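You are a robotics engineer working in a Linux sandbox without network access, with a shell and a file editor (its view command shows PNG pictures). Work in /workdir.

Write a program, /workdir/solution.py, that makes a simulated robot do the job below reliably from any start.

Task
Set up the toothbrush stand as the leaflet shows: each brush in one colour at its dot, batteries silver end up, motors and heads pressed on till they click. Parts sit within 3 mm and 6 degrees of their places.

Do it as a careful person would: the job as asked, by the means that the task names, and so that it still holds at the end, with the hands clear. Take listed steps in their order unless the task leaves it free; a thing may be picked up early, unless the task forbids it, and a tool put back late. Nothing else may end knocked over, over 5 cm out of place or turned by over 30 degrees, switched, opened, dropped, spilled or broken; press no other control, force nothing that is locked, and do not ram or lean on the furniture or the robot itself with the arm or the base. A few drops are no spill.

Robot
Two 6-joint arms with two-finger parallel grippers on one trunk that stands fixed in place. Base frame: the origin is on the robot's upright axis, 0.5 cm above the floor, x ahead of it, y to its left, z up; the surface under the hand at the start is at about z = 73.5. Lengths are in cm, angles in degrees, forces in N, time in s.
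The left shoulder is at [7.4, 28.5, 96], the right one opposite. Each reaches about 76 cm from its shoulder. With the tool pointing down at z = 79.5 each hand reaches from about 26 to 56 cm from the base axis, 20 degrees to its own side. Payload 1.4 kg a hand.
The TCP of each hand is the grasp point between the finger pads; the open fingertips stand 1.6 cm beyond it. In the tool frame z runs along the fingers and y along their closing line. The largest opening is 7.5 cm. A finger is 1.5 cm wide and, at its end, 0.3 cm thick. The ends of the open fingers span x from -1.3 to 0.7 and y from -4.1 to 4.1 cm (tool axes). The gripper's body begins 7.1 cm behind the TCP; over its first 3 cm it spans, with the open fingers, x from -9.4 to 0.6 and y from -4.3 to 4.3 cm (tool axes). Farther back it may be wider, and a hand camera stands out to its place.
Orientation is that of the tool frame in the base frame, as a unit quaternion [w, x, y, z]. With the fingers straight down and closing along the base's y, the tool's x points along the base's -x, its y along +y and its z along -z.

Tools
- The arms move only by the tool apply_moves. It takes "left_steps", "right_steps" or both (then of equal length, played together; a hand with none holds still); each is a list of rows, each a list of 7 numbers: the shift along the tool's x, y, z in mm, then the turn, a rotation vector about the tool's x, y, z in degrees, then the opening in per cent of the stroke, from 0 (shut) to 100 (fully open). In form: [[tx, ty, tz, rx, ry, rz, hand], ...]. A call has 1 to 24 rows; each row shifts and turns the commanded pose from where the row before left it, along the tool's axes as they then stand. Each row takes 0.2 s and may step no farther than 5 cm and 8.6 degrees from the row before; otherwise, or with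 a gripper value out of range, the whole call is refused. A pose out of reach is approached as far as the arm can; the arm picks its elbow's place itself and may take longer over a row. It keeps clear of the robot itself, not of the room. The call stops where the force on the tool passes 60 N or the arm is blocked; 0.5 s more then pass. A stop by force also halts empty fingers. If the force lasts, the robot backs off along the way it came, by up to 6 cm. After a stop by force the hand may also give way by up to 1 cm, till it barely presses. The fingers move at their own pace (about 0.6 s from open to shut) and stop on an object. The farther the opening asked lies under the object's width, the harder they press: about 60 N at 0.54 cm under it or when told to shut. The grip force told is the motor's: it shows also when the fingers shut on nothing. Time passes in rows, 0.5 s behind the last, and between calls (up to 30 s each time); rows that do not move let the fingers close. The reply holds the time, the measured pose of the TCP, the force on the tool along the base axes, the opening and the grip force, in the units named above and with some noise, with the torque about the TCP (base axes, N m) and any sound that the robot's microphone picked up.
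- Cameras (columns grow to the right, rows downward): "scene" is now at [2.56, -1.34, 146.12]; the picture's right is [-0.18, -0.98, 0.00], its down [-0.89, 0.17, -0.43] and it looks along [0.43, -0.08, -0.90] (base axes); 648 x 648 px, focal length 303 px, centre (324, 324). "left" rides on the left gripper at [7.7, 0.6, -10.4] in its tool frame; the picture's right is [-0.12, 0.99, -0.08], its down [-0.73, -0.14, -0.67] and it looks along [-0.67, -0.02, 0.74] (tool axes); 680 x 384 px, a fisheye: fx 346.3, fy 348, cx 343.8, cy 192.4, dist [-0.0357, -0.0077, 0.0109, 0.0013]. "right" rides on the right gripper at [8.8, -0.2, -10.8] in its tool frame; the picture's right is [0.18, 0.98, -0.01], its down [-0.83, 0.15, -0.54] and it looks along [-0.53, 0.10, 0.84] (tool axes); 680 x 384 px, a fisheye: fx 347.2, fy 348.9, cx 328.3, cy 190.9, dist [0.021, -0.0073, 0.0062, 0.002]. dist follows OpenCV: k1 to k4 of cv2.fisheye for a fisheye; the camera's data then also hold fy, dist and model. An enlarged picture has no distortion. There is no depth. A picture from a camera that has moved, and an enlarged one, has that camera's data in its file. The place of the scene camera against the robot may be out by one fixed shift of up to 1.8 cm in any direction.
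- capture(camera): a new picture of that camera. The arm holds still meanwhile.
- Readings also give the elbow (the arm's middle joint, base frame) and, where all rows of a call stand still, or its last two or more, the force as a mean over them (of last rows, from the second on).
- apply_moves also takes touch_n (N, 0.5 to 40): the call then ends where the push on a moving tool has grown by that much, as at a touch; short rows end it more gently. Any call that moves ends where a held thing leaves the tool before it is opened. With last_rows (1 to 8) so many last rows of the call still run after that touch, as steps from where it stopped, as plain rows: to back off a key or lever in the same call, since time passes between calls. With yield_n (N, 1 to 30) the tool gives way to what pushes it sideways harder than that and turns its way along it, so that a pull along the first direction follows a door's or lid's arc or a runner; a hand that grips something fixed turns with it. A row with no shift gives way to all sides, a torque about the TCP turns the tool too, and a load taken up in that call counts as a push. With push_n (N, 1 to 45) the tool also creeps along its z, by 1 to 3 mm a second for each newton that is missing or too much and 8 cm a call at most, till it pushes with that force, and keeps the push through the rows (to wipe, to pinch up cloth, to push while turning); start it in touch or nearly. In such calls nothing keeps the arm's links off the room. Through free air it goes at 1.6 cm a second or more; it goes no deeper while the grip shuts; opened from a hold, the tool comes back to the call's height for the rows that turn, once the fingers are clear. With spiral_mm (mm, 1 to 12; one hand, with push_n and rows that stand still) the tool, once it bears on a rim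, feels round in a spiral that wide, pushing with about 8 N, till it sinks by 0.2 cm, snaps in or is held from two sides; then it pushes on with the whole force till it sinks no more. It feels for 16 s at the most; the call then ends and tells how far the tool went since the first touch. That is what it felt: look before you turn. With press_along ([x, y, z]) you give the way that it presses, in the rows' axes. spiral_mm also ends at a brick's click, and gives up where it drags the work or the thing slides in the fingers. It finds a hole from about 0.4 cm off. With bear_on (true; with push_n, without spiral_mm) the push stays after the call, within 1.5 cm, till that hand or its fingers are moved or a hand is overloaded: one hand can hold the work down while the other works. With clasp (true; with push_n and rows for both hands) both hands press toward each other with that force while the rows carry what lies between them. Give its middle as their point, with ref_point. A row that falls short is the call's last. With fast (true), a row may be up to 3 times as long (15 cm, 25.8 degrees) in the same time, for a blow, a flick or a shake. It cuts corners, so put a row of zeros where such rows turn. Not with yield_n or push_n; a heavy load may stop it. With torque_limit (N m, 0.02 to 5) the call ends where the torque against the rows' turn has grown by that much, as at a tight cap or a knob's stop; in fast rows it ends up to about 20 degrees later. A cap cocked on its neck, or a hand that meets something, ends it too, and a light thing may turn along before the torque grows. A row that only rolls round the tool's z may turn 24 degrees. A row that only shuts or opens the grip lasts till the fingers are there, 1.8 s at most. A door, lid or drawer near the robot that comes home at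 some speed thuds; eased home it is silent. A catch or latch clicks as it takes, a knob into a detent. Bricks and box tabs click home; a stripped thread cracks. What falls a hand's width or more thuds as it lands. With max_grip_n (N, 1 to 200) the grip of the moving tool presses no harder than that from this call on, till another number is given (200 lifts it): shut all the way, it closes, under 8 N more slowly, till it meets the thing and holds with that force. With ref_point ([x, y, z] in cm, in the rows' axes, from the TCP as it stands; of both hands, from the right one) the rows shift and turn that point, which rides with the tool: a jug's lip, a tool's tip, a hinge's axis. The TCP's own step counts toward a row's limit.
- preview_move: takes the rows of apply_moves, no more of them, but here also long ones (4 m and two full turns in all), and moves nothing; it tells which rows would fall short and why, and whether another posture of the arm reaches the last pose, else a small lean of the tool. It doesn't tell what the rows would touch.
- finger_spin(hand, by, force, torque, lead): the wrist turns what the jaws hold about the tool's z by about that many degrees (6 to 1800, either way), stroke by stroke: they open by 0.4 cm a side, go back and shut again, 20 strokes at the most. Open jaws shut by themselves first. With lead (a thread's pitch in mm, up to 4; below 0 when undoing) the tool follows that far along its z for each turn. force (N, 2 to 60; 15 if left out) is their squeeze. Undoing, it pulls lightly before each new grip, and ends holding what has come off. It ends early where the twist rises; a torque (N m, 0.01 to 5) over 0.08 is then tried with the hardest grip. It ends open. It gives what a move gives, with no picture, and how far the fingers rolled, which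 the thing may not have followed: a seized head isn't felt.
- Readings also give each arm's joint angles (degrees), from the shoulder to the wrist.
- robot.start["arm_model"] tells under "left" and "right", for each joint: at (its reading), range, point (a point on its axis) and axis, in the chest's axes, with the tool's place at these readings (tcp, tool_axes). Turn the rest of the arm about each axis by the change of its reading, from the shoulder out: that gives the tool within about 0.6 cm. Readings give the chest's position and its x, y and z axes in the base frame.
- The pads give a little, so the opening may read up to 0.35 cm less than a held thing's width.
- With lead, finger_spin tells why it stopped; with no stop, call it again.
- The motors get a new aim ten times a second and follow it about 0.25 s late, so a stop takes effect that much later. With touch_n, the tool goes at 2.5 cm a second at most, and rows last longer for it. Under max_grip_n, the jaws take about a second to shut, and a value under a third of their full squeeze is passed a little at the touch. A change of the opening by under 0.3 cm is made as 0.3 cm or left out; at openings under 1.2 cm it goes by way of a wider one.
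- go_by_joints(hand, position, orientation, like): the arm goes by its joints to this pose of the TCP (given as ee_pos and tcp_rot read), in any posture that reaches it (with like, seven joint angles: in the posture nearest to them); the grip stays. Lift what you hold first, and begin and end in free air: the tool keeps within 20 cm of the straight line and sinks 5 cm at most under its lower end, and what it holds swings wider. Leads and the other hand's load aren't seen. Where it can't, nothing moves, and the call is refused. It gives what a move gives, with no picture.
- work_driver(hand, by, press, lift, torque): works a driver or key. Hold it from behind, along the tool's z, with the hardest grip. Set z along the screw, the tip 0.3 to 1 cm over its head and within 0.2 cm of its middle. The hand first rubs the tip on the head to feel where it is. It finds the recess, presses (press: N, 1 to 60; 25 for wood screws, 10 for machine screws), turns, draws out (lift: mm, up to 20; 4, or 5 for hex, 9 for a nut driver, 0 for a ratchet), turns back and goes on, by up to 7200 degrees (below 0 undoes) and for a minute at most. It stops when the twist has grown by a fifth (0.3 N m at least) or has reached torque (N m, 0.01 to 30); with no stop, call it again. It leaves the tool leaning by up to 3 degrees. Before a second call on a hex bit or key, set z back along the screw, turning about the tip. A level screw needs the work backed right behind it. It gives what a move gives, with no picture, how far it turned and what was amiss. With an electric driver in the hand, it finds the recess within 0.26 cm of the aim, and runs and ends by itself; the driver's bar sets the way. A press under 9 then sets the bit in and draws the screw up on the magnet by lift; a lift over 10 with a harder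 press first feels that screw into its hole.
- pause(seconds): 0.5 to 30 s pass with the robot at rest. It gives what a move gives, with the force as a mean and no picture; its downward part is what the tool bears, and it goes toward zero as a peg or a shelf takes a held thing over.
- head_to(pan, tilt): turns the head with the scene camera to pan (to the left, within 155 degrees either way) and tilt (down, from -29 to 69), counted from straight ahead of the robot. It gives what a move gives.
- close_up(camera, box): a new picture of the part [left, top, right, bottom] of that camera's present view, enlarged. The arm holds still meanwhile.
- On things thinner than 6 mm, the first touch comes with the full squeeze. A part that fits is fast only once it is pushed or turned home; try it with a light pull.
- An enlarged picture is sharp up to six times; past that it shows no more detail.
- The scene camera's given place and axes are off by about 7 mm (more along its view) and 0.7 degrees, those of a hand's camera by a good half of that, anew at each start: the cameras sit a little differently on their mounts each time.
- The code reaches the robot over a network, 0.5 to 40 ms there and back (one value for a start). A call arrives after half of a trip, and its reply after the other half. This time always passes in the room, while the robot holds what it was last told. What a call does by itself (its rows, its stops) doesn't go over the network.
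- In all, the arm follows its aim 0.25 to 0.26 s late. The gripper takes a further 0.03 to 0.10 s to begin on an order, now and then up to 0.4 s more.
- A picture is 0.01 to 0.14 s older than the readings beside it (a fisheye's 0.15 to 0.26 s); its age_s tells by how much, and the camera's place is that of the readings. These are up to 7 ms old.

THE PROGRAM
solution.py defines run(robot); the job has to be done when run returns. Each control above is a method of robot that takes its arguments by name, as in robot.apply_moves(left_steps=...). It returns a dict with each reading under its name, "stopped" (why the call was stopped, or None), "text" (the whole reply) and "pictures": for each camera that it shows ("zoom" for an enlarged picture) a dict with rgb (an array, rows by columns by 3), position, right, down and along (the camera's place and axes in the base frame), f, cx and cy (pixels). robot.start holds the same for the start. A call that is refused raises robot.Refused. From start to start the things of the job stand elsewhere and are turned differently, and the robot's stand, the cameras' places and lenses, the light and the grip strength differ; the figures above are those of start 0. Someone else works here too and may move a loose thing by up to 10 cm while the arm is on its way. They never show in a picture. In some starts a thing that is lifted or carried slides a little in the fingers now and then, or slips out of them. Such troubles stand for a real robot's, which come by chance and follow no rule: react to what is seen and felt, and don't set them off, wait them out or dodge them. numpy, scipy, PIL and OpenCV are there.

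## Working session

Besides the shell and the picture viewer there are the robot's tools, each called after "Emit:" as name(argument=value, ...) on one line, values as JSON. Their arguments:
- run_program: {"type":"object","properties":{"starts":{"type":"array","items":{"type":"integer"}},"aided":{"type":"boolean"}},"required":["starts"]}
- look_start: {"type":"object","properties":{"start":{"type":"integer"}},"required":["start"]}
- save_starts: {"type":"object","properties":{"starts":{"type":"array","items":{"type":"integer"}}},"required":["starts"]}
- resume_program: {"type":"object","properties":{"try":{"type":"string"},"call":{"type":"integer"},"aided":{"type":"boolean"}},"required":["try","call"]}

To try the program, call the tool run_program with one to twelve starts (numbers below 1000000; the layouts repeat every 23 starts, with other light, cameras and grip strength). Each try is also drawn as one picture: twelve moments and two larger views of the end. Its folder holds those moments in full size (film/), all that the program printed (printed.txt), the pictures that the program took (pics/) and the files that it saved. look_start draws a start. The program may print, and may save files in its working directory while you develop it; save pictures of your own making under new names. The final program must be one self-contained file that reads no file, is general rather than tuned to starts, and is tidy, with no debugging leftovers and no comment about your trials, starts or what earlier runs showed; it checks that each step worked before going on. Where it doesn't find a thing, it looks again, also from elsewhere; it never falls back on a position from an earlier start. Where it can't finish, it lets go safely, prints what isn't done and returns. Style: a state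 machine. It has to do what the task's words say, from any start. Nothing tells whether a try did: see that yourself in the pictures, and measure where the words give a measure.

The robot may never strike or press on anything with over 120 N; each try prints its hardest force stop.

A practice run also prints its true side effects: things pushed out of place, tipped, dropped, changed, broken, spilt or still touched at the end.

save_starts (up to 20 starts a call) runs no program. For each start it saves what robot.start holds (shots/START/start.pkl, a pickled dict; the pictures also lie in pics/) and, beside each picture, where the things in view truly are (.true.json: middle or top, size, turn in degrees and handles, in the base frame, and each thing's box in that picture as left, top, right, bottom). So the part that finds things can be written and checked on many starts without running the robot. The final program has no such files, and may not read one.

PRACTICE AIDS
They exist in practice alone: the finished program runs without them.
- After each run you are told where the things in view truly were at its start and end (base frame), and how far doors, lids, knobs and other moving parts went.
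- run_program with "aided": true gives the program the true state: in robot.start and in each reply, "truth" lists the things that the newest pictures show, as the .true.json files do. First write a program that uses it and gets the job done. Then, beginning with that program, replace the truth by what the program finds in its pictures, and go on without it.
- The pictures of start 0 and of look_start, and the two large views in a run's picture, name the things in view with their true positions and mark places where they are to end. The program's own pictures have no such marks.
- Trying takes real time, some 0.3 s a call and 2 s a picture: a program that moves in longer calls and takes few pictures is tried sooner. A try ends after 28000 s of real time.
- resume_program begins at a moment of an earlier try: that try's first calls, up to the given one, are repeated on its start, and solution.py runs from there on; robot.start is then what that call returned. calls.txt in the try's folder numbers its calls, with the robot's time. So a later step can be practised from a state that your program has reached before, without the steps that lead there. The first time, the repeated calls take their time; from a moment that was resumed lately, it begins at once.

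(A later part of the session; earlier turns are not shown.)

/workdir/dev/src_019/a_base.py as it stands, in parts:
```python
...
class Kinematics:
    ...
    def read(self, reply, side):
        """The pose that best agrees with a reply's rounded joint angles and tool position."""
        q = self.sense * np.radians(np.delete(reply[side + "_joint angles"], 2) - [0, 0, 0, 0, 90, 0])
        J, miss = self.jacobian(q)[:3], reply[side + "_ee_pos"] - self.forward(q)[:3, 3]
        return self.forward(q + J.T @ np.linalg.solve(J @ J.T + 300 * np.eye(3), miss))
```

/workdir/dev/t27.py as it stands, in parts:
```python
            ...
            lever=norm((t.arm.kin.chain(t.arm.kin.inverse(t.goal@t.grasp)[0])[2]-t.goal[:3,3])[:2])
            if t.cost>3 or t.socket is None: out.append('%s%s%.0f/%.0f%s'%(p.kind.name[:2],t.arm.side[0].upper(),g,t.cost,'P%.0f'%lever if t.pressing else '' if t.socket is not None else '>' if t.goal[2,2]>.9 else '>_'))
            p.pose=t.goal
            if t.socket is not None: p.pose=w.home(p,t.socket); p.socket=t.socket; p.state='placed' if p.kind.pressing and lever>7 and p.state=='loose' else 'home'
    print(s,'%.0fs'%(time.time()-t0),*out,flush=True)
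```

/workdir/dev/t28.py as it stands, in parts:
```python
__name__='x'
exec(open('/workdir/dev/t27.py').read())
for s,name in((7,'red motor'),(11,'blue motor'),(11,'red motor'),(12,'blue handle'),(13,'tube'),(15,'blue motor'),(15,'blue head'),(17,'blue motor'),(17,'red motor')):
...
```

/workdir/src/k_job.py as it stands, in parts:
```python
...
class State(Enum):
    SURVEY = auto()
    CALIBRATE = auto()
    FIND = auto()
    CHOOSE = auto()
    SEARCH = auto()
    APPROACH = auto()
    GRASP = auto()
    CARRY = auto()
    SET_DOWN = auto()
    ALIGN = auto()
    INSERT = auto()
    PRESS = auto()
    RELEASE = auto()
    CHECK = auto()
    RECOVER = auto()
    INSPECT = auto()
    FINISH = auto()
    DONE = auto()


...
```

```bash
cd /workdir && cat src/c_parts.py src/d_arm.py
```

```text
# ------------------------------------------------------------------- parts

COLOURS = ("blue", "red", "green")
SOCKET_X = (-4.74, 0.987, 6.714)
BEAKER_X, TUBE_X, ROW_Y, DOT_Y, PLATE_TOP = -11.475, 12.146, 0.217, -3.278, 1.6
RINGS = [(x, 1.422, 1.975, 4.19) for x in SOCKET_X] + [(BEAKER_X, 2.518, 3.09, 2.765), (TUBE_X, 1.58, 2.074, 2.98)]
HOLDER_TOP = 0.8
TABLE = 73.5    # about where the table is; the stand tells it exactly


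def corners(length, width, height):
    return np.array(list(itertools.product((-length / 2, length / 2), (-width / 2, width / 2), (0, height))))


def stand_shapes(colours):
    rings = [Lathe([(outer, PLATE_TOP, "white"), (outer, top, "white"), (inner, top, "white"),
                    (inner, PLATE_TOP, "white")], frame(p=[x, ROW_Y, 0])) for x, inner, outer, top in RINGS]
    dots = [Lathe([(0.8, 0, c), (0, 0, c)], frame(p=[x, DOT_Y, PLATE_TOP + 0.08])) for x, c in zip(SOCKET_X, colours)]
    top = [(sx * (14.555 + d), sy * (4.463 + d), PLATE_TOP - h) for sx in (-1, 1) for sy in (-1, 1)
           for d, h in ((0.02, 0.001), (0.15, 0.04), (0.25, 0.13))]
    return rings + dots + [Hull(top, "white")]


class Stand(Body):
    """The stand: x runs from the beaker's ring to the tube's, and the dots lie toward -y."""

    def __init__(self, colours, pose, scale):
        super().__init__(stand_shapes(colours), pose, scale)
        self.colours = colours


def handle_shapes(c):
    return [Lathe([(0, 0, c), (1.25, 0, c), (1.36, 0.15, c), (1.36, 6.192, c), (1.07, 6.192, c), (1.07, 7.078, c),
                   (0.987, 7.2, c), (0.85, 7.2, c), (0.77, 3.2, c), (0, 3.2, c)])]


def battery_shapes(c):
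    return [Lathe([(0, 0, c), (0.68, 0, c), (0.724, 0.04, c), (0.724, 3.623, "silver"), (0.71, 4.917, "silver"),
                   (0.678, 4.957, "steel"), (0.28, 4.957, "silver"), (0.28, 5.02, "silver"), (0.254, 5.05, "steel"),
                   (0, 5.05, "steel")])]


def motor_shapes(c):
    return [Lathe([(0, 2.2, c), (1.15, 2.2, c), (1.22, 0, c), (1.34, 0, c), (1.36, 2.62, "white"), (1.36, 3.37, c),
                   (1.31, 4.1, c), (1.19, 4.75, c), (0.906, 5.585, c), (0.24, 5.585, "steel"), (0.24, 7.08, "steel"),
                   (0.16, 7.2, "steel"), (0, 7.2, "steel")])]


def head_shapes(c):
    return [Lathe([(0, 0, c), (0.728, 0, c), (0.712, 1.79, c), (0.356, 3.38, c), (0.327, 5.15, c)]),
            Lathe([(0, -0.3, "white"), (0.655, -0.3, "white"), (0.655, 0.3, "white"), (0.585, 0.3, "white"),
                   (0.585, 0.99, "white"), (0, 0.99, "white")], frame(about(0, 90 * DEG), [0, 0, 5.7]))]


def tube_shapes(c):
    rings = ((1.63, 1.585, 3.27), (1.87, 1.255, 6), (2.12, 0.67, 9), (2.33, 0.07, 11.6))
    return [Hull(np.vstack([oval(*ring, 24) for ring in rings]), c),
            Lathe([(0, 0, "white"), (1.39, 0, "white"), (1.51, 0.15, "white"), (1.505, 2.11, c), (1.57, 2.11, c),
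                   (1.6, 2.77, "white"), (1.598, 3.27, c), (1.3, 3.37, c)])]


def beaker_shapes(c):
    return [Lathe([(0, 0, c), (2.3, 0, c), (2.845, 8.5, c), (2.78, 8.6, c), (2.5, 8.6, c), (2.0, 0.4, c), (0, 0.4, c)])]


@dataclass(eq=False)
class Kind:
    """One sort of part, at the size that goes with a 30 cm stand; heights count from its foot."""
    name: str
    shapes: object
    tiers: tuple        # (from, to, radius) of the cylinders that enclose it
    patch: float        # the height of the middle of its own colour
    grips: tuple        # where it may be held: (height, width, cost, bearings of the hand or None for any)
    squeeze: float
    seat: float         # the height of its foot over the stand's underside, once it is home
    entry: float        # how far it travels from the mouth of its place until it is home
    period: int = 0     # the turn after which it looks the same again, or 0 if it is round
    drop: float = 0.0   # how far short of home the fingers have to let it go
    tight: float = 0.0  # how far short of home it stays until it is pressed and clicks
    pressing: tuple = ()    # where it is better held for that, if it has to be taken anew

    @property
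    def length(self):
        return self.tiers[-1][1]

    @property
    def radius(self):
        return self.tiers[0][2]


HANDLE = Kind("handle", handle_shapes, ((0, 6.2, 1.35), (6.2, 7.2, 1.07)), 3.5,
              ((5.0, 2.7, 0, None),), 30, 1.6, 2.6)
BATTERY = Kind("battery", battery_shapes, ((0, 5.05, 0.71),), 1.8,
               ((4.2, 1.44, 0, None),), 25, 4.95, 3.85, drop=1.35)
MOTOR = Kind("motor", motor_shapes, ((0, 4.6, 1.35), (4.6, 5.6, 1.15), (5.6, 7.2, 0.3)), 2.7,
             ((2.6, 2.7, 0, None),), 60, 7.79, 1.01, tight=0.2, pressing=((6.35, 0.48, 0, None),))
HEAD = Kind("head", head_shapes, ((0, 2.6, 0.72), (2.6, 5.0, 0.5), (5.0, 6.36, 0.85)), 2.0,
            ((5.7, 1.31, 0, (0, 180)), (5.7, 1.31, 0.5, (90, 270))), 60, 13.4, 1.6, period=360, tight=1.2)
TUBE = Kind("tube", tube_shapes, ((0, 2.1, 1.5), (2.1, 7.0, 1.95), (7.0, 11.6, 2.3)), 6.8,
            ((9.2, 1.6, 0, (0, 180)), (7.5, 4.2, 2.5, (90, 270))), 12, 1.6, 1.4, period=180)
BEAKER = Kind("beaker", beaker_shapes, ((0, 4.3, 2.55), (4.3, 8.6, 2.85)), 4.5,
              ((7.6, 5.69, 0, None),), 25, 1.6, 1.2)
STEPS = ((HANDLE,), (BATTERY,), (MOTOR,), (HEAD,), (TUBE, BEAKER))
KINDS_OF = {**{c: (HANDLE, MOTOR, HEAD) for c in COLOURS}, "black": (BATTERY,), "teal": (TUBE,), "yellow": (BEAKER,)}


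class Part(Body):
    """A part of the set. Its state is "missing", "loose", "held", "placed" (at its place) or "home"."""

    def __init__(self, kind, colour, pose=None, scale=1.0):
        super().__init__(kind.shapes(colour), pose, scale)
        self.kind, self.colour, self.state = kind, colour, "missing"
        self.socket, self.clicked, self.sought = None, False, 0
        self.failures = []      # the tool's poses at the tries that went wrong

    def __str__(self):
        return self.kind.name if self.colour not in COLOURS else f"{self.colour} {self.kind.name}"

    @property
    def axis(self):
        return self.pose[:3, 2]

    @property
    def middle(self):
        return self.point(self.kind.length / 2 * UP)

    @property
    def upright(self):
        return self.axis[2] > 0.9

    def lost(self):
        """Notes that the part isn't where it was thought to be, and returns that trouble."""
        self.state, self.socket, self.clicked, self.sought = "missing", None, False, 0
        return Trouble(f"the {self} isn't where it was")

    def skin(self):
        """Points all over the part, in its own axes."""
        return self.scale * np.vstack([oval(r, r, h, 6 if r < 1 else 10) for low, high, r in self.kind.tiers
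                                       for h in np.linspace(low, high, 2 + int((high - low) / 3))])


def finger_shapes(opening):
    tip = [(0.53, 0, 1.6), (0.53, 0.28, 1.6), (-0.7, 0, 1.6), (-0.7, 0.28, 1.6)]
    kink = [(0.5, 0, -0.92), (0.5, 0.73, -0.92), (-2.45, -0.03, -0.92), (-2.45, 0.44, -0.92)]
    root = [(0.65, 0.3, -5.4), (0.65, 2.43, -5.4), (-6.5, 0.53, -3.6), (-6.5, 1.2, -3.6), (-6.5, 0.3, -5.4)]
    return [Hull([(x, side * (opening / 2 + t), z) for x, t, z in piece], "robot")
            for side in (1, -1) for piece in (tip + kink, kink + root)]


def palm_shapes(opening):
    half = opening / 2 + 3.6
    outline = ((1.2, -5.0), (1.2, -10), (-9.5, -10), (-9.5, -3.3))
    return [Hull([(x, y, z) for x, z in outline for y in (-half, half)], "robot")]


def rod(a, b, r):
    length = norm(b - a)
    return Lathe([(0, -r, "robot"), (r, -r, "robot"), (r, length + r, "robot"), (0, length + r, "robot")],
                 frame(turn_onto(UP, b - a), a))


SHELF = frame(p=[4.5, 0, 84.5]), (23.5, 88, 5)    # the plate that carries the arms: its underside and size
TRUNK = [Body([Hull(corners(*SHELF[1]), "robot")], SHELF[0]), Body([rod(89 * UP, 135 * UP, 3.5)], np.eye(4))]


def hand_balls(opening):
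    """Balls (x, y, z, radius) in the tool's axes that fill the fingers, the gripper and its camera."""
    balls = []
    for z, back, front_t, back_t, count in ((1.45, -0.75, 0.3, 0.3, 3), (0.6, -1.4, 0.46, 0.36, 3),
                                            (-0.3, -2.0, 0.62, 0.42, 4), (-1.3, -3.0, 0.9, 0.6, 5),
                                            (-2.4, -4.7, 1.3, 0.9, 5), (-3.7, -6.5, 1.8, 1.3, 5),
                                            (-5.7, -9.4, 2.5, 3.3, 6)):
        for s in np.linspace(0, 1, count):
            r = (front_t + s * (back_t - front_t)) / 2
            x = (0.58 - front_t / 2) * (1 - s) + (back + back_t / 2) * s
            balls += [(x, side * (opening / 2 + r), z, r) for side in (1, -1)]
    balls += [(x, y, -8.6, 1.9) for x in (-0.9, -4.4, -7.9) for y in (-3.2, 0, 3.2)]
    balls += [(-4.4, 0, -12, 3.3), (-4.4, 0, -16.6, 3.5), (1, 0, -13, 1.2), (3.5, 0, -13, 1.2), (6, 0, -13, 1.2)]
    return np.array(balls)


# -------------------------------------------------------------------- arms

FULL_OPENING = 7.5
REST = (26, 32, 97, -80, 15)    # x, y, z, course and lean of the left hand; the right one mirrors it
STIFFNESS = np.array([80, 80, 80, 12, 10, 10]) * 100.0    # N cm per radian
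FRICTION = np.array([0.55, 1.0, 0.7, 0.6, 0.75, 0.65]) * DEG
# The errors of an arm, six to a row: joint offsets, sag, play, the tool's seat, the arm's footing.
ERROR_MEAN = np.ravel([[0, 0.28, -0.18, 0.5, 0, 0], [0.03, 0.08, 0.27, 0.56, 0.09, 0.07],
                       [-0.18, -0.06, -0.02, -0.06, -0.09, -0.06], [0.1, 0, 0, 0, 0, 0], [0, 0, 0, 0, -1, 0]])
ERROR_SIZE = np.ravel([[0.4, 0.3, 0.45, 2.2, 2.0, 2.5], [0.03, 0.1, 0.15, 0.3, 0.07, 0.06],
                       [0.03] * 6, [0.06, 0.06, 0.08, 0.2, 0.2, 0.2], [0.45, 0.35, 0.2, 0.35, 0.35, 0.05]])


class Trouble(Exception):
    """A step didn't go as it should."""


class Stopped(Trouble):
    """The robot ended a move early."""


class Arm:
    """One arm with its gripper and camera. Poses are true ones unless they are called read or aimed."""

    def __init__(self, robot, side):
        self.robot, self.side, self.reply = robot, side, robot.start
        self.outward = 1 if side == "left" else -1
        self.kin = Kinematics(robot.start["arm_model"][side], np.array(robot.start["chest position"]))
        self.ends = self.kin.low.copy(), self.kin.high.copy()
        self.reading = self.aim = self.kin.read(robot.start, side)
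        self.lens = robot.start["pictures"][side]
        self.mount = inv(self.reading) @ camera_pose(self.lens)
        self.mount_fix = np.eye(4)
        self.set_errors(ERROR_MEAN)
        self.lag = np.array([-FRICTION, FRICTION])
        self.breakaway = np.full((2, 6), 1.2 * DEG)
        self.slack = np.zeros(6)
        self.gap = FULL_OPENING
        self.held = self.hold = self.other = None
        self.heard, self.adrift = "", True
        self.rest = self.side_posture(*REST)

    def side_posture(self, x, y, z, course, lean):
        return self.kin.inverse(frame(leaning(self.outward * course * DEG, lean * DEG), [x, self.outward * y, z]))[0]

    # The motors' readings against the truth.

    def error_terms(self, q, slack):
        """What each joint error adds to each joint, for read joints (..., 6) and the way that they last turned."""
        shoulder, elbow, pitch, wrist = self.kin.chain(q)
        hand = (self.kin.forward(q) @ [-4.4, 0, -9, 1])[..., :3]
        plane = about(2, q[..., 0]) @ about(1, q[..., 1:4].sum(-1))
        masses = [((shoulder + elbow) / 2, 1.3), ((elbow + pitch) / 2, 1.0), ((pitch + 3 * wrist) / 4, 0.85), (hand, 0.7)]
        terms = np.zeros(q.shape + (18,))
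        terms[..., :6] = np.eye(6)
        for i, at in enumerate((shoulder, elbow, pitch, wrist)):
            moment = sum(0.098 * m * np.cross(UP, p - at) for p, m in masses[i:])
            terms[..., i + 1, 6 + i] = (moment * plane[..., 0 if i == 3 else 1]).sum(-1)
        terms[..., 3, 10], terms[..., 4, 11] = np.tanh(terms[..., 3, 8] / 0.08), np.tanh(terms[..., 4, 9] / 0.08)
        terms[..., 12:] = np.eye(6) * slack
        return terms * DEG

    def model(self, q, slack):
        return self.footing @ self.kin.forward(q + self.error_terms(q, slack) @ self.errors[:18]) @ self.seat

    def joints_for(self, T):
        """The joints that are read when the tool truly is at T."""
        true = q = self.kin.inverse(inv(self.footing) @ T @ inv(self.seat @ self.local))[0]
        for _ in range(3):
            q = true - self.error_terms(q, self.slack) @ self.errors[:18]
        return q

    def set_errors(self, errors):
        self.errors, self.local = errors, np.eye(4)
        self.seat = frame(rot(errors[21:24] * DEG), errors[18:21])
        self.footing = frame(rot(errors[27:] * DEG), self.kin.base + errors[24:27]) @ frame(p=-self.kin.base)
        offset = self.error_terms(self.joints, 0.0) @ errors[:18]
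        self.kin.low, self.kin.high = self.ends[0] + np.maximum(offset, 0), self.ends[1] + np.minimum(offset, 0)

    def relocate(self, pose):
        """Takes a pose that was seen as the tool's true one, and reckons on from there."""
        self.local = inv(self.model(self.joints, self.slack)) @ pose
        if self.held:
            self.held.pose = pose @ self.hold

    @property
    def joints(self):
        return self.kin.inverse(self.reading)[0]

    @property
    def strain(self):
        return self.kin.inverse(self.aim)[0] - self.joints

    @property
    def pose(self):
        return self.model(self.joints, self.slack) @ self.local

    @property
    def posture(self):
        return self.kin.inverse(self.pose)[0]

    @property
    def opening(self):
        return self.reply[self.side + "_opening"]

    @property
    def heard_click(self):
        return any(line.startswith("heard") and ("click" in line or "snap" in line) for line in self.heard.splitlines())

    @property
    def force(self):
        return np.array(self.reply.get(self.side + "_mean force", self.reply[self.side + "_wrist_force"]))

    # Moves.

    def note(self, reply):
        """Takes in a move's reply. Where the robot cut the move short, its aim is no longer the one that was sent."""
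        self.reply, self.reading = reply, self.kin.read(reply, self.side)
        self.heard += reply["text"] + "\n"
        if self.held:
            self.held.pose = self.pose @ self.hold
        unexplained = self.strain + self.kin.jacobian(self.joints)[:3].T @ self.force / STIFFNESS * (self.force[2] > 8)
        astray = (np.abs(unexplained) > np.radians([5, 5, 7, 7, 7, 7]) + 0.006 * max(self.force[2], 0)).any()
        if reply["stopped"] or "out of reach" in reply["text"] or astray:
            log('astray', self.strain / DEG, unexplained / DEG, self.force)  #DBG
            self.aim, self.adrift = self.reading, True
            raise Stopped(reply["stopped"] or "the arm fell short")

    def play(self, aims, still=2, **options):
        """Aims the motors at each set of joints in turn, a row apiece, and then rests for some rows."""
        rows, aim, hand = [], self.aim, 100 * self.gap / FULL_OPENING
        for q in aims:
            goal = self.kin.forward(np.clip(q, self.ends[0] + [0, 0, 2 * DEG, 0, 0, 0], self.ends[1]))
            d = difference(goal, aim)
            for left in range(max(1, math.ceil(max(norm(d[:3]) / 4.9, norm(d[3:]) / (8.5 * DEG)))), 0, -1):
                step = inv(aim) @ between(aim, goal, 1 / left)
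                rows.append([*(step[:3, 3] * 10), *(rotvec(step[:3, :3]) / DEG), hand])
                aim = aim @ step
            aim = goal
        rows += [[0, 0, 0, 0, 0, 0, hand]] * still
        for i in range(0, len(rows), 24):
            for row in np.array(rows[i:i + 24]):
                self.aim = self.aim @ frame(rot(row[3:6] * DEG), row[:3] / 10)
            steps = {self.side + "_steps": np.array(rows[i:i + 24], float).tolist()}
            self.note(self.robot.apply_moves(**steps, **options))

    def lead(self, way):
        """How far the aim has to run ahead of joints that turn this way, to overcome their friction."""
        return np.where(way > 0, self.lag[1], self.lag[0])

    def learn_lag(self, travel):
        """Takes the lag of the joints that have just come far enough to show it."""
        for j in np.flatnonzero(np.abs(travel) > 1.2 * DEG):
            lag = self.lag[int(travel[j] > 0)]
            lag[j] += 0.4 * (np.clip(self.strain[j], *sorted(np.sign(travel[j]) * FRICTION[j] * np.array([-0.3, 2.2]))) - lag[j])

    def follow(self, postures, pace=1.0, still=2, **options):
        """Goes through true postures, easing in and out, with the aim running ahead of the friction."""
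        bends = np.vstack([self.joints, self.joints_for(self.kin.forward(np.array(postures)))])
        path = np.vstack([np.linspace(a, b, 8) for a, b in zip(bends, bends[1:])])
        T = self.kin.forward(path)
        shift = np.linalg.norm(np.diff(T[:, :3, 3], axis=0), axis=1)
        turn = np.linalg.norm(np.diff(T[:, :3, :3], axis=0), axis=(1, 2)) / math.sqrt(2)
        effort = np.r_[0, np.cumsum(np.maximum(shift / 3.5, turn / (7 * DEG)) / pace + 1e-9)]
        count = math.ceil(effort[-1] + 2.4)
        speed = np.minimum(np.minimum(np.arange(1, count + 1) / 2.5, np.arange(count, 0, -1) / 4.5), 1)
        ticks = np.r_[0, np.cumsum(speed)] / speed.sum() * effort[-1]
        q = np.stack([np.interp(ticks, effort, path[:, j]) for j in range(6)], 1)
        aims, ahead, run = [], self.strain, np.zeros(6)
        for before, after in zip(q, q[1:]):
            step = after - before
            run = np.where(step * run < 0, step, run + step)
            ahead = np.where(np.abs(run) > 0.08 * DEG, self.lead(run), ahead)
            aims.append(after + ahead)
        self.slack = np.where(np.abs(run) > 0.3 * DEG, np.sign(run), self.slack)
        self.play(aims, still, **options)
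        if still > 2:
            self.learn_lag(run)

    def line(self, T, pace=1.0, still=2, **options):
        start = self.pose
        count = math.ceil(norm(T[:3, 3] - start[:3, 3]) / 1.5 + 1e-6)
        poses = np.array([between(start, T, (i + 1) / count) for i in range(count)])
        self.follow(self.kin.inverse(poses)[0], pace, still, **options)

    def pulse(self, steps):
        """Turns joints by small steps. A joint that is eased along sticks and jumps; a short pulse moves it finely."""
        start, ways = self.joints, ((steps > 0).astype(int), range(6))
        rest = start + self.lag.mean(0)
        kick = np.sign(steps) * (self.breakaway[ways] + np.minimum(np.abs(steps), 0.6 * DEG))
        self.play([rest + steps + kick, rest + steps], 0)
        got = self.joints - start
        short = np.clip(np.sign(steps) * (steps - got), -0.3 * DEG, 0.3 * DEG)
        self.breakaway[ways] = np.clip(self.breakaway[ways] + 0.8 * short, 0.3 * DEG, 2.8 * DEG)
        self.slack = np.where(np.abs(got) > 0.15 * DEG, np.sign(got), self.slack)

    def landing(self, point, target):
        """For a point of the tool that a turn of the shoulder takes to the target's height: that turn,
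        by how much the point then misses the target, and how each joint moves its landing place."""
        at = apply(self.pose, point)
        J = self.kin.jacobian(self.posture, at)[:3]
        turn = (target[2] - at[2]) / J[2, 1]
        return turn, (at + turn * J[:, 1] - target)[:2], J[:2] - np.outer(J[:2, 1], J[2] / J[2, 1])

    def poise(self, point, target, within):
        """Trims the arm until the shoulder alone would take a point of the tool onto the target."""
        for attempt in range(8):
            _, miss, effect = self.landing(point, target)
            if norm(miss) < within and (attempt or np.abs(self.strain - self.lag.mean(0)).max() < 0.5 * DEG):
                break
            used, steps = [3 if norm(effect[:, 3]) > 8 else 2, 4], np.zeros(6)
            steps[used] = np.clip(np.linalg.lstsq(effect[:, used], -miss, rcond=0.05)[0], -1.2 * DEG, 1.2 * DEG)
            self.pulse(steps * (np.abs(steps) * np.linalg.norm(effect, axis=0) > 0.5 * within))
        log('poise', attempt, used if attempt else '', self.landing(point, target)[1], apply(self.pose, point)[2] - target[2], 'fold', (self.joints[2] - self.kin.bend) / DEG)  #DBG

    def dip(self, point, target, within=0.2):
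        """Takes a point of the tool to the target's height by the shoulder alone, which makes for a true arc.
        Tells whether it got there."""
        def there():
            return abs(apply(self.pose, point)[2] - target[2]) < within

        for _ in range(2):
            if not there():
                turn, shoulder = np.clip(self.landing(point, target)[0], -6 * DEG, 6 * DEG), np.eye(6)[1]
                lead = max(self.lead(turn)[1], self.strain[1], key=lambda ahead: ahead * turn)
                rest = self.joints + np.where(shoulder, lead, self.lag.mean(0))
                self.slack = np.where(shoulder, np.sign(turn), self.slack)
                self.play([rest + s * turn * shoulder for s in np.linspace(0, 1, 2 + int(abs(turn) / (0.5 * DEG)))], 1)
                log('dipped', apply(self.pose, point) - target, self.strain[1] / DEG)  #DBG
        return there()

    def grip(self, gap, squeeze=None):
        """Opens or shuts the fingers to a gap in cm."""
        self.gap = float(np.clip(gap, 0, FULL_OPENING))
        q = self.joints  #DBG
        self.play([], 2, **({} if squeeze is None else {"max_grip_n": squeeze}))
        if np.abs(self.joints - q).max() > 0.1 * DEG: log('creep', gap, (self.joints - q) / DEG, self.strain / DEG)  #DBG

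    def anchor(self):
        """Gives the robot the aim outright, so that the rows from here on start from a known pose."""
        x, y, z, w = Rotation.from_matrix(self.aim[:3, :3]).as_quat().tolist()
        try:
            self.note(self.robot.go_by_joints(hand=self.side, position=self.aim[:3, 3].tolist(),
                                              orientation=[w, x, y, z]))
            self.adrift = False
        except self.robot.Refused:
            log('anchor refused')  #DBG
            self.adrift = True

    # Pictures.

    def look(self, point=None, size=14.0):
        """The camera's whole view, or an enlarged one that spans size (cm) around a point."""
        if point is None:
            picture = self.robot.capture(camera=self.side)["pictures"][self.side]
            self.reading = camera_pose(picture) @ inv(self.mount)
        else:
            whole = View(self.lens, self.pose @ self.mount_fix @ self.mount)
            half = int(np.clip(size / 2 / whole.pixel_size(point), 56, whole.size.min() / 2))
            u, v = np.clip(whole.project(point), half, whole.size - half).astype(int).tolist()
            box = [u - half, v - half, u + half, v + half]
            picture = self.robot.close_up(camera=self.side, box=box)["pictures"]["zoom"]
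        snap(self, picture)  #DBG
        return HandView(picture, self, point)

    def body(self, pose=None):
        """The arm as a camera sees it."""
        pose = self.pose if pose is None else pose
        q = self.kin.inverse(pose)[0]
        shoulder, elbow, pitch, wrist = self.kin.chain(q)
        ends = [(self.kin.base - 5 * UP, shoulder, 6), (shoulder, elbow, 5), (elbow, pitch, 5),
                (pitch, apply(pose, [-4.4, 0, -12]), 4), (wrist, self.yaw_motor(q), 4.2)]
        links = [rod(apply(inv(pose), a), apply(inv(pose), b), r) for a, b, r in ends]
        return Body(finger_shapes(self.opening) + palm_shapes(self.opening) + links, pose)

    def yaw_motor(self, q):
        return self.kin.chain(q)[3] - 6.0 * (about(2, q[..., 0]) @ about(1, q[..., 1:4].sum(-1)))[..., 0]

    def balls(self, q, opening, load=None):
        """Centres (n, m, 3) and radii (m) of balls that fill the arm in true postures q, with a load's points."""
        hand = np.vstack([hand_balls(opening), np.r_[self.mount[:3, 3] + [0.5, 0, -0.9], 2.1]])
        if load is not None:
            hand = np.vstack([hand, np.c_[load, np.zeros(len(load))]])
        shoulder, elbow, pitch, _ = self.kin.chain(q)
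        links = [self.yaw_motor(q), (shoulder + 2 * elbow) / 3] + [elbow + s * (pitch - elbow) for s in np.linspace(0, 1, 5)]
        centres = np.concatenate([apply_each(self.kin.forward(q), hand[:, :3]), np.stack(links, 1)], 1)
        return centres, np.r_[hand[:, 3], np.full(len(links), 4.3)]


class HandView(View):
    """A picture from a hand, with the state of the arm that took it."""

    def __init__(self, picture, arm, focus=None):
        self.arm, self.joints, self.slack, self.own, self.focus = arm, arm.joints, arm.slack, arm.body(), focus
        self.mount = inv(arm.reading) @ camera_pose(picture)
        super().__init__(picture, arm.pose @ self.in_tool)
        self.robot = [*TRUNK, arm.other.body()]
        self.error = 0.04      # how well (cm) it is placed against the spot on the stand that it looks at
        self.n = DBG['n']  #DBG

    @property
    def in_tool(self):
        return self.arm.mount_fix @ self.mount

    @property
    def tool(self):
        return self.pose @ inv(self.in_tool)

    @property
    def screens(self):
        self.own.pose = self.tool
        return [self.own, *self.robot]

    def remodel(self):
        self.pose = self.arm.model(self.joints, self.slack) @ self.in_tool
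```

```bash
cd /workdir && python3 - <<'E'
import re
p='src/k_job.py'; s=open(p).read()
s=s.replace("    INSERT = auto()\n","    INSERT = auto()\n    TURN = auto()\n")
open(p,'w').write(s)
p='dev/t27.py'; s=open(p).read()
s=s.replace("'P%.0f'%lever if t.pressing else","'P%.0f'%lever if p.kind.tight and t.socket is not None else")
s=s.replace("if p.kind.pressing and lever>7 and","if p.kind.tight and lever>12 and")
open(p,'w').write(s)
E
cat dev/x.py; cat src/z_dbg.py; python3 dev/build.py; (timeout 500 python3 dev/t27.py 0 1 2 3 4 5 6 7 8 9 10 11 > /tmp/a.txt 2>&1 &  timeout 500 python3 dev/t27.py 12 13 14 15 16 17 18 19 20 21 22 > /tmp/b.txt 2>&1; wait); cat /tmp/a.txt /tmp/b.txt
```

```text
import pickle, time
np.set_printoptions(precision=2, suppress=True, linewidth=200)
DBG = dict(n=0, file=None, t0=time.time())


def log(*a):
    if DBG['file'] is None:
        DBG['file'] = open('log.txt', 'w')
    print('[%d]' % DBG['n'], *[('%.2f' % x if isinstance(x, float) else x) for x in a], file=DBG['file'], flush=True)


class Recorder:
    def __init__(s, robot):
        s.r, s.start, s.Refused = robot, robot.start, robot.Refused
        s.f = None if getattr(robot, '__dict__', {}).get('replay') else open('rec.pkl', 'wb')
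        DBG['rec'] = s
        s.rec('start', {}, robot.start)

    def rec(s, name, k, r):
        if s.f:
            d = None if r is None else dict(r, pictures={c: {a: b for a, b in p.items() if a != 'rgb'} for c, p in r['pictures'].items()})
            pickle.dump(dict(n=DBG['n'], name=name, k=k, r=d), s.f); s.f.flush()

    def __getattr__(s, name):
        def call(**k):
            DBG['n'] += 1
            try: r = getattr(s.r, name)(**k)
            except s.Refused as e:
                log('REFUSED', name, str(e)[:200]); s.rec(name, k, None); raise
            s.rec(name, k, r)
            extra = [l for l in r['text'].split('\n') if l and not l.startswith(('left_', 'right_', 'time_s', 'chest', 'head pan')) and 'joints allow' not in l]
            if name not in ('capture', 'close_up') and (extra or r['stopped']): log('REPLY', r['stopped'], extra)
            return r
        return call


class JobPickler(pickle.Pickler):
    def persistent_id(s, o):
        if isinstance(o, Recorder): return 'robot'
        if s.light and isinstance(o, np.ndarray) and o.dtype == np.uint8: return o.shape
        if isinstance(o, Kind): return o.name.upper()
        if isinstance(o, type) and globals().get(o.__name__) is o and o.__name__ not in ('Rotation', 'ConvexHull'): return o.__name__

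    def reducer_override(s, o):
        if isinstance(o, View):
            d = dict(o.__dict__, levels={}, glimpses={}, drawn=None, paints=None, open=None, dark=None)
            return (object.__new__, (type(o),), d)
        if type(o).__name__ in globals() and globals()[type(o).__name__] is type(o):
            return (object.__new__, (type(o),), dict(o.__dict__))
        return NotImplemented


class JobUnpickler(pickle.Unpickler):
    def persistent_load(s, k):
        return np.zeros(k, np.uint8) if isinstance(k, tuple) else s.robot if k == 'robot' else globals()[k]


def checkpoint(job, last=False):
    import os
    os.makedirs('ck', exist_ok=True)
    name = 'job.pkl' if last else 'ck/ck_%d.pkl' % DBG['n']
    if last or not os.path.exists(name):
        with open(name, 'wb') as f:
            p = JobPickler(f, 4); p.light = not last; p.dump(job)


def restore(path, robot=None):
    with open(path, 'rb') as f:
        u = JobUnpickler(f); u.robot = robot
        return u.load()


RESUME = None
STOP = None


def show(views, bodies, others):
    for view in views: show1(view, bodies, others)


def show1(view, bodies, others):
    import os
    os.makedirs('ov', exist_ok=True)
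    im = view.__dict__.get('drawn')
    if im is None: im = view.rgb[:, :, ::-1].copy()
    for b in bodies:
        o = Outline(view, b, [x for x in (*bodies, *others) if x is not b], 7)
        for u in view.project(o.P): cv2.circle(im, tuple(int(x) for x in np.round(u * 16)), 18, (255, 0, 255) if len(bodies) == 1 else (0, 255, 255), -1, cv2.LINE_AA, 4)
    view.drawn = im
    cv2.imwrite('ov/%d.jpg' % view.__dict__.get('n', DBG['n']), im)


def snap(arm, picture):
    d = norm((arm.reading @ arm.mount)[:3, 3] - picture['position'])
    if d > 0.04: log('moved before picture', d)
    job = DBG.get('job')
    if job and job.world and not job.views:
        with open('ck/v_%d.pkl' % DBG['n'], 'wb') as f:
            p = JobPickler(f, 4); p.light = True; p.dump(job)


def trace(job):
    DBG['job'] = job
    t = max(a.reply['time_s'] for a in job.arms)
    log('==', job.state.name, job.leg.part if job.leg else '', 't=%.0f real=%.0f' % (t, time.time() - DBG['t0']))
    if job.world and not job.views: checkpoint(job)
    if STOP and STOP(job): raise Halt()


class Halt(BaseException): pass


def debug_run(robot):
    import traceback
    robot = Recorder(robot)
    job = restore(RESUME, robot) if RESUME else Job(robot)
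    if RESUME: DBG['n'] = int(RESUME.split('ck_')[1].split('.')[0])
    try: job.run()
    except Halt: log('HALT')
    except Exception: log(traceback.format_exc()); print(traceback.format_exc()[-400:])
2610 lines
0 18s baR-35/4 moR-40/9> moL-40/9> moL-40/9>
1 24s moL-45/10> moL-45/12> moL80/17P22 heR30/4P8 tuR40/3 beR55/4
2 20s moL55/14> moL75/18P19 moL55/12> heR25/4P4 heR25/5P5 tuR5/6>
3 15s moL55/9> moL85/19P21 moL80/18P21 heR45/11> heL60/11> heR60/15>
4 33s haL-40/3 moL95/24>_ moL55/8> moL-40/11> moL60/20P14 tuR5/6>
5 14s moL55/10> moL55/9> moL55/8> heR45/9> heR35/6P9 heR35/5P9 tuR70/7
6 17s moL-40/9> moL-40/9> moL55/9> heR30/6P7
7 24s moL55/13> moL-120/26>_ moL-40/9> moL60/20P17 tuL5/5 beL60/3
8 16s moL-40/9> moL-40/9> moL75/17P21 beR60/4
9 28s moL75/18P20 moL55/9> moR-70/19P20 tuR-20/6 beR-25/7>
10 21s moL75/17P21 moL55/9> heR10/7> tuR55/4
11 38s moL135/26>_ moL75/16P23 moL130/26>_ moL55/9> moL-40/9> tuR10/6
12 31s haL45/3 moL-90/27>_ moL-40/8> moL75/18P20 heL35/3P7 heR25/7> heR35/6P10 tuL20/6>
13 21s moL-40/10> moL85/19P22 moL-40/9> heR35/7P10 heR25/3P6 tuL70/6
14 13s moL-40/9> moL55/9> heR40/9> heR30/9> heR40/6P9 tuR65/7
15 17s moL-40/9> moL120/25>_ moR-45/13> NONE:blue motorloose[58. 22.] NONE:blue headloose[ 57. -34.]
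16 28s moL120/25>_ moL70/16P22 moL85/20P23 moL55/8> heR35/5P7 tuR5/6> beR25/4
17 10s moR80/20P21 moL-40/9> NONE:blue motorloose[66.  0.]
18 18s moL-40/12> moR-40/9> moL-40/8> heR25/3P4 tuR-15/6
19 11s moR-45/9> moL55/8>
20 36s moL105/25>_ moL55/9> moL75/17P23 moL-40/9> tuR10/6>
21 19s moL-40/9> moL105/25>_ moL55/9> moL-40/10>
22 26s moL75/19P16 moL55/9> moL55/10> heL30/4P8 heR40/8> tuL70/9
```

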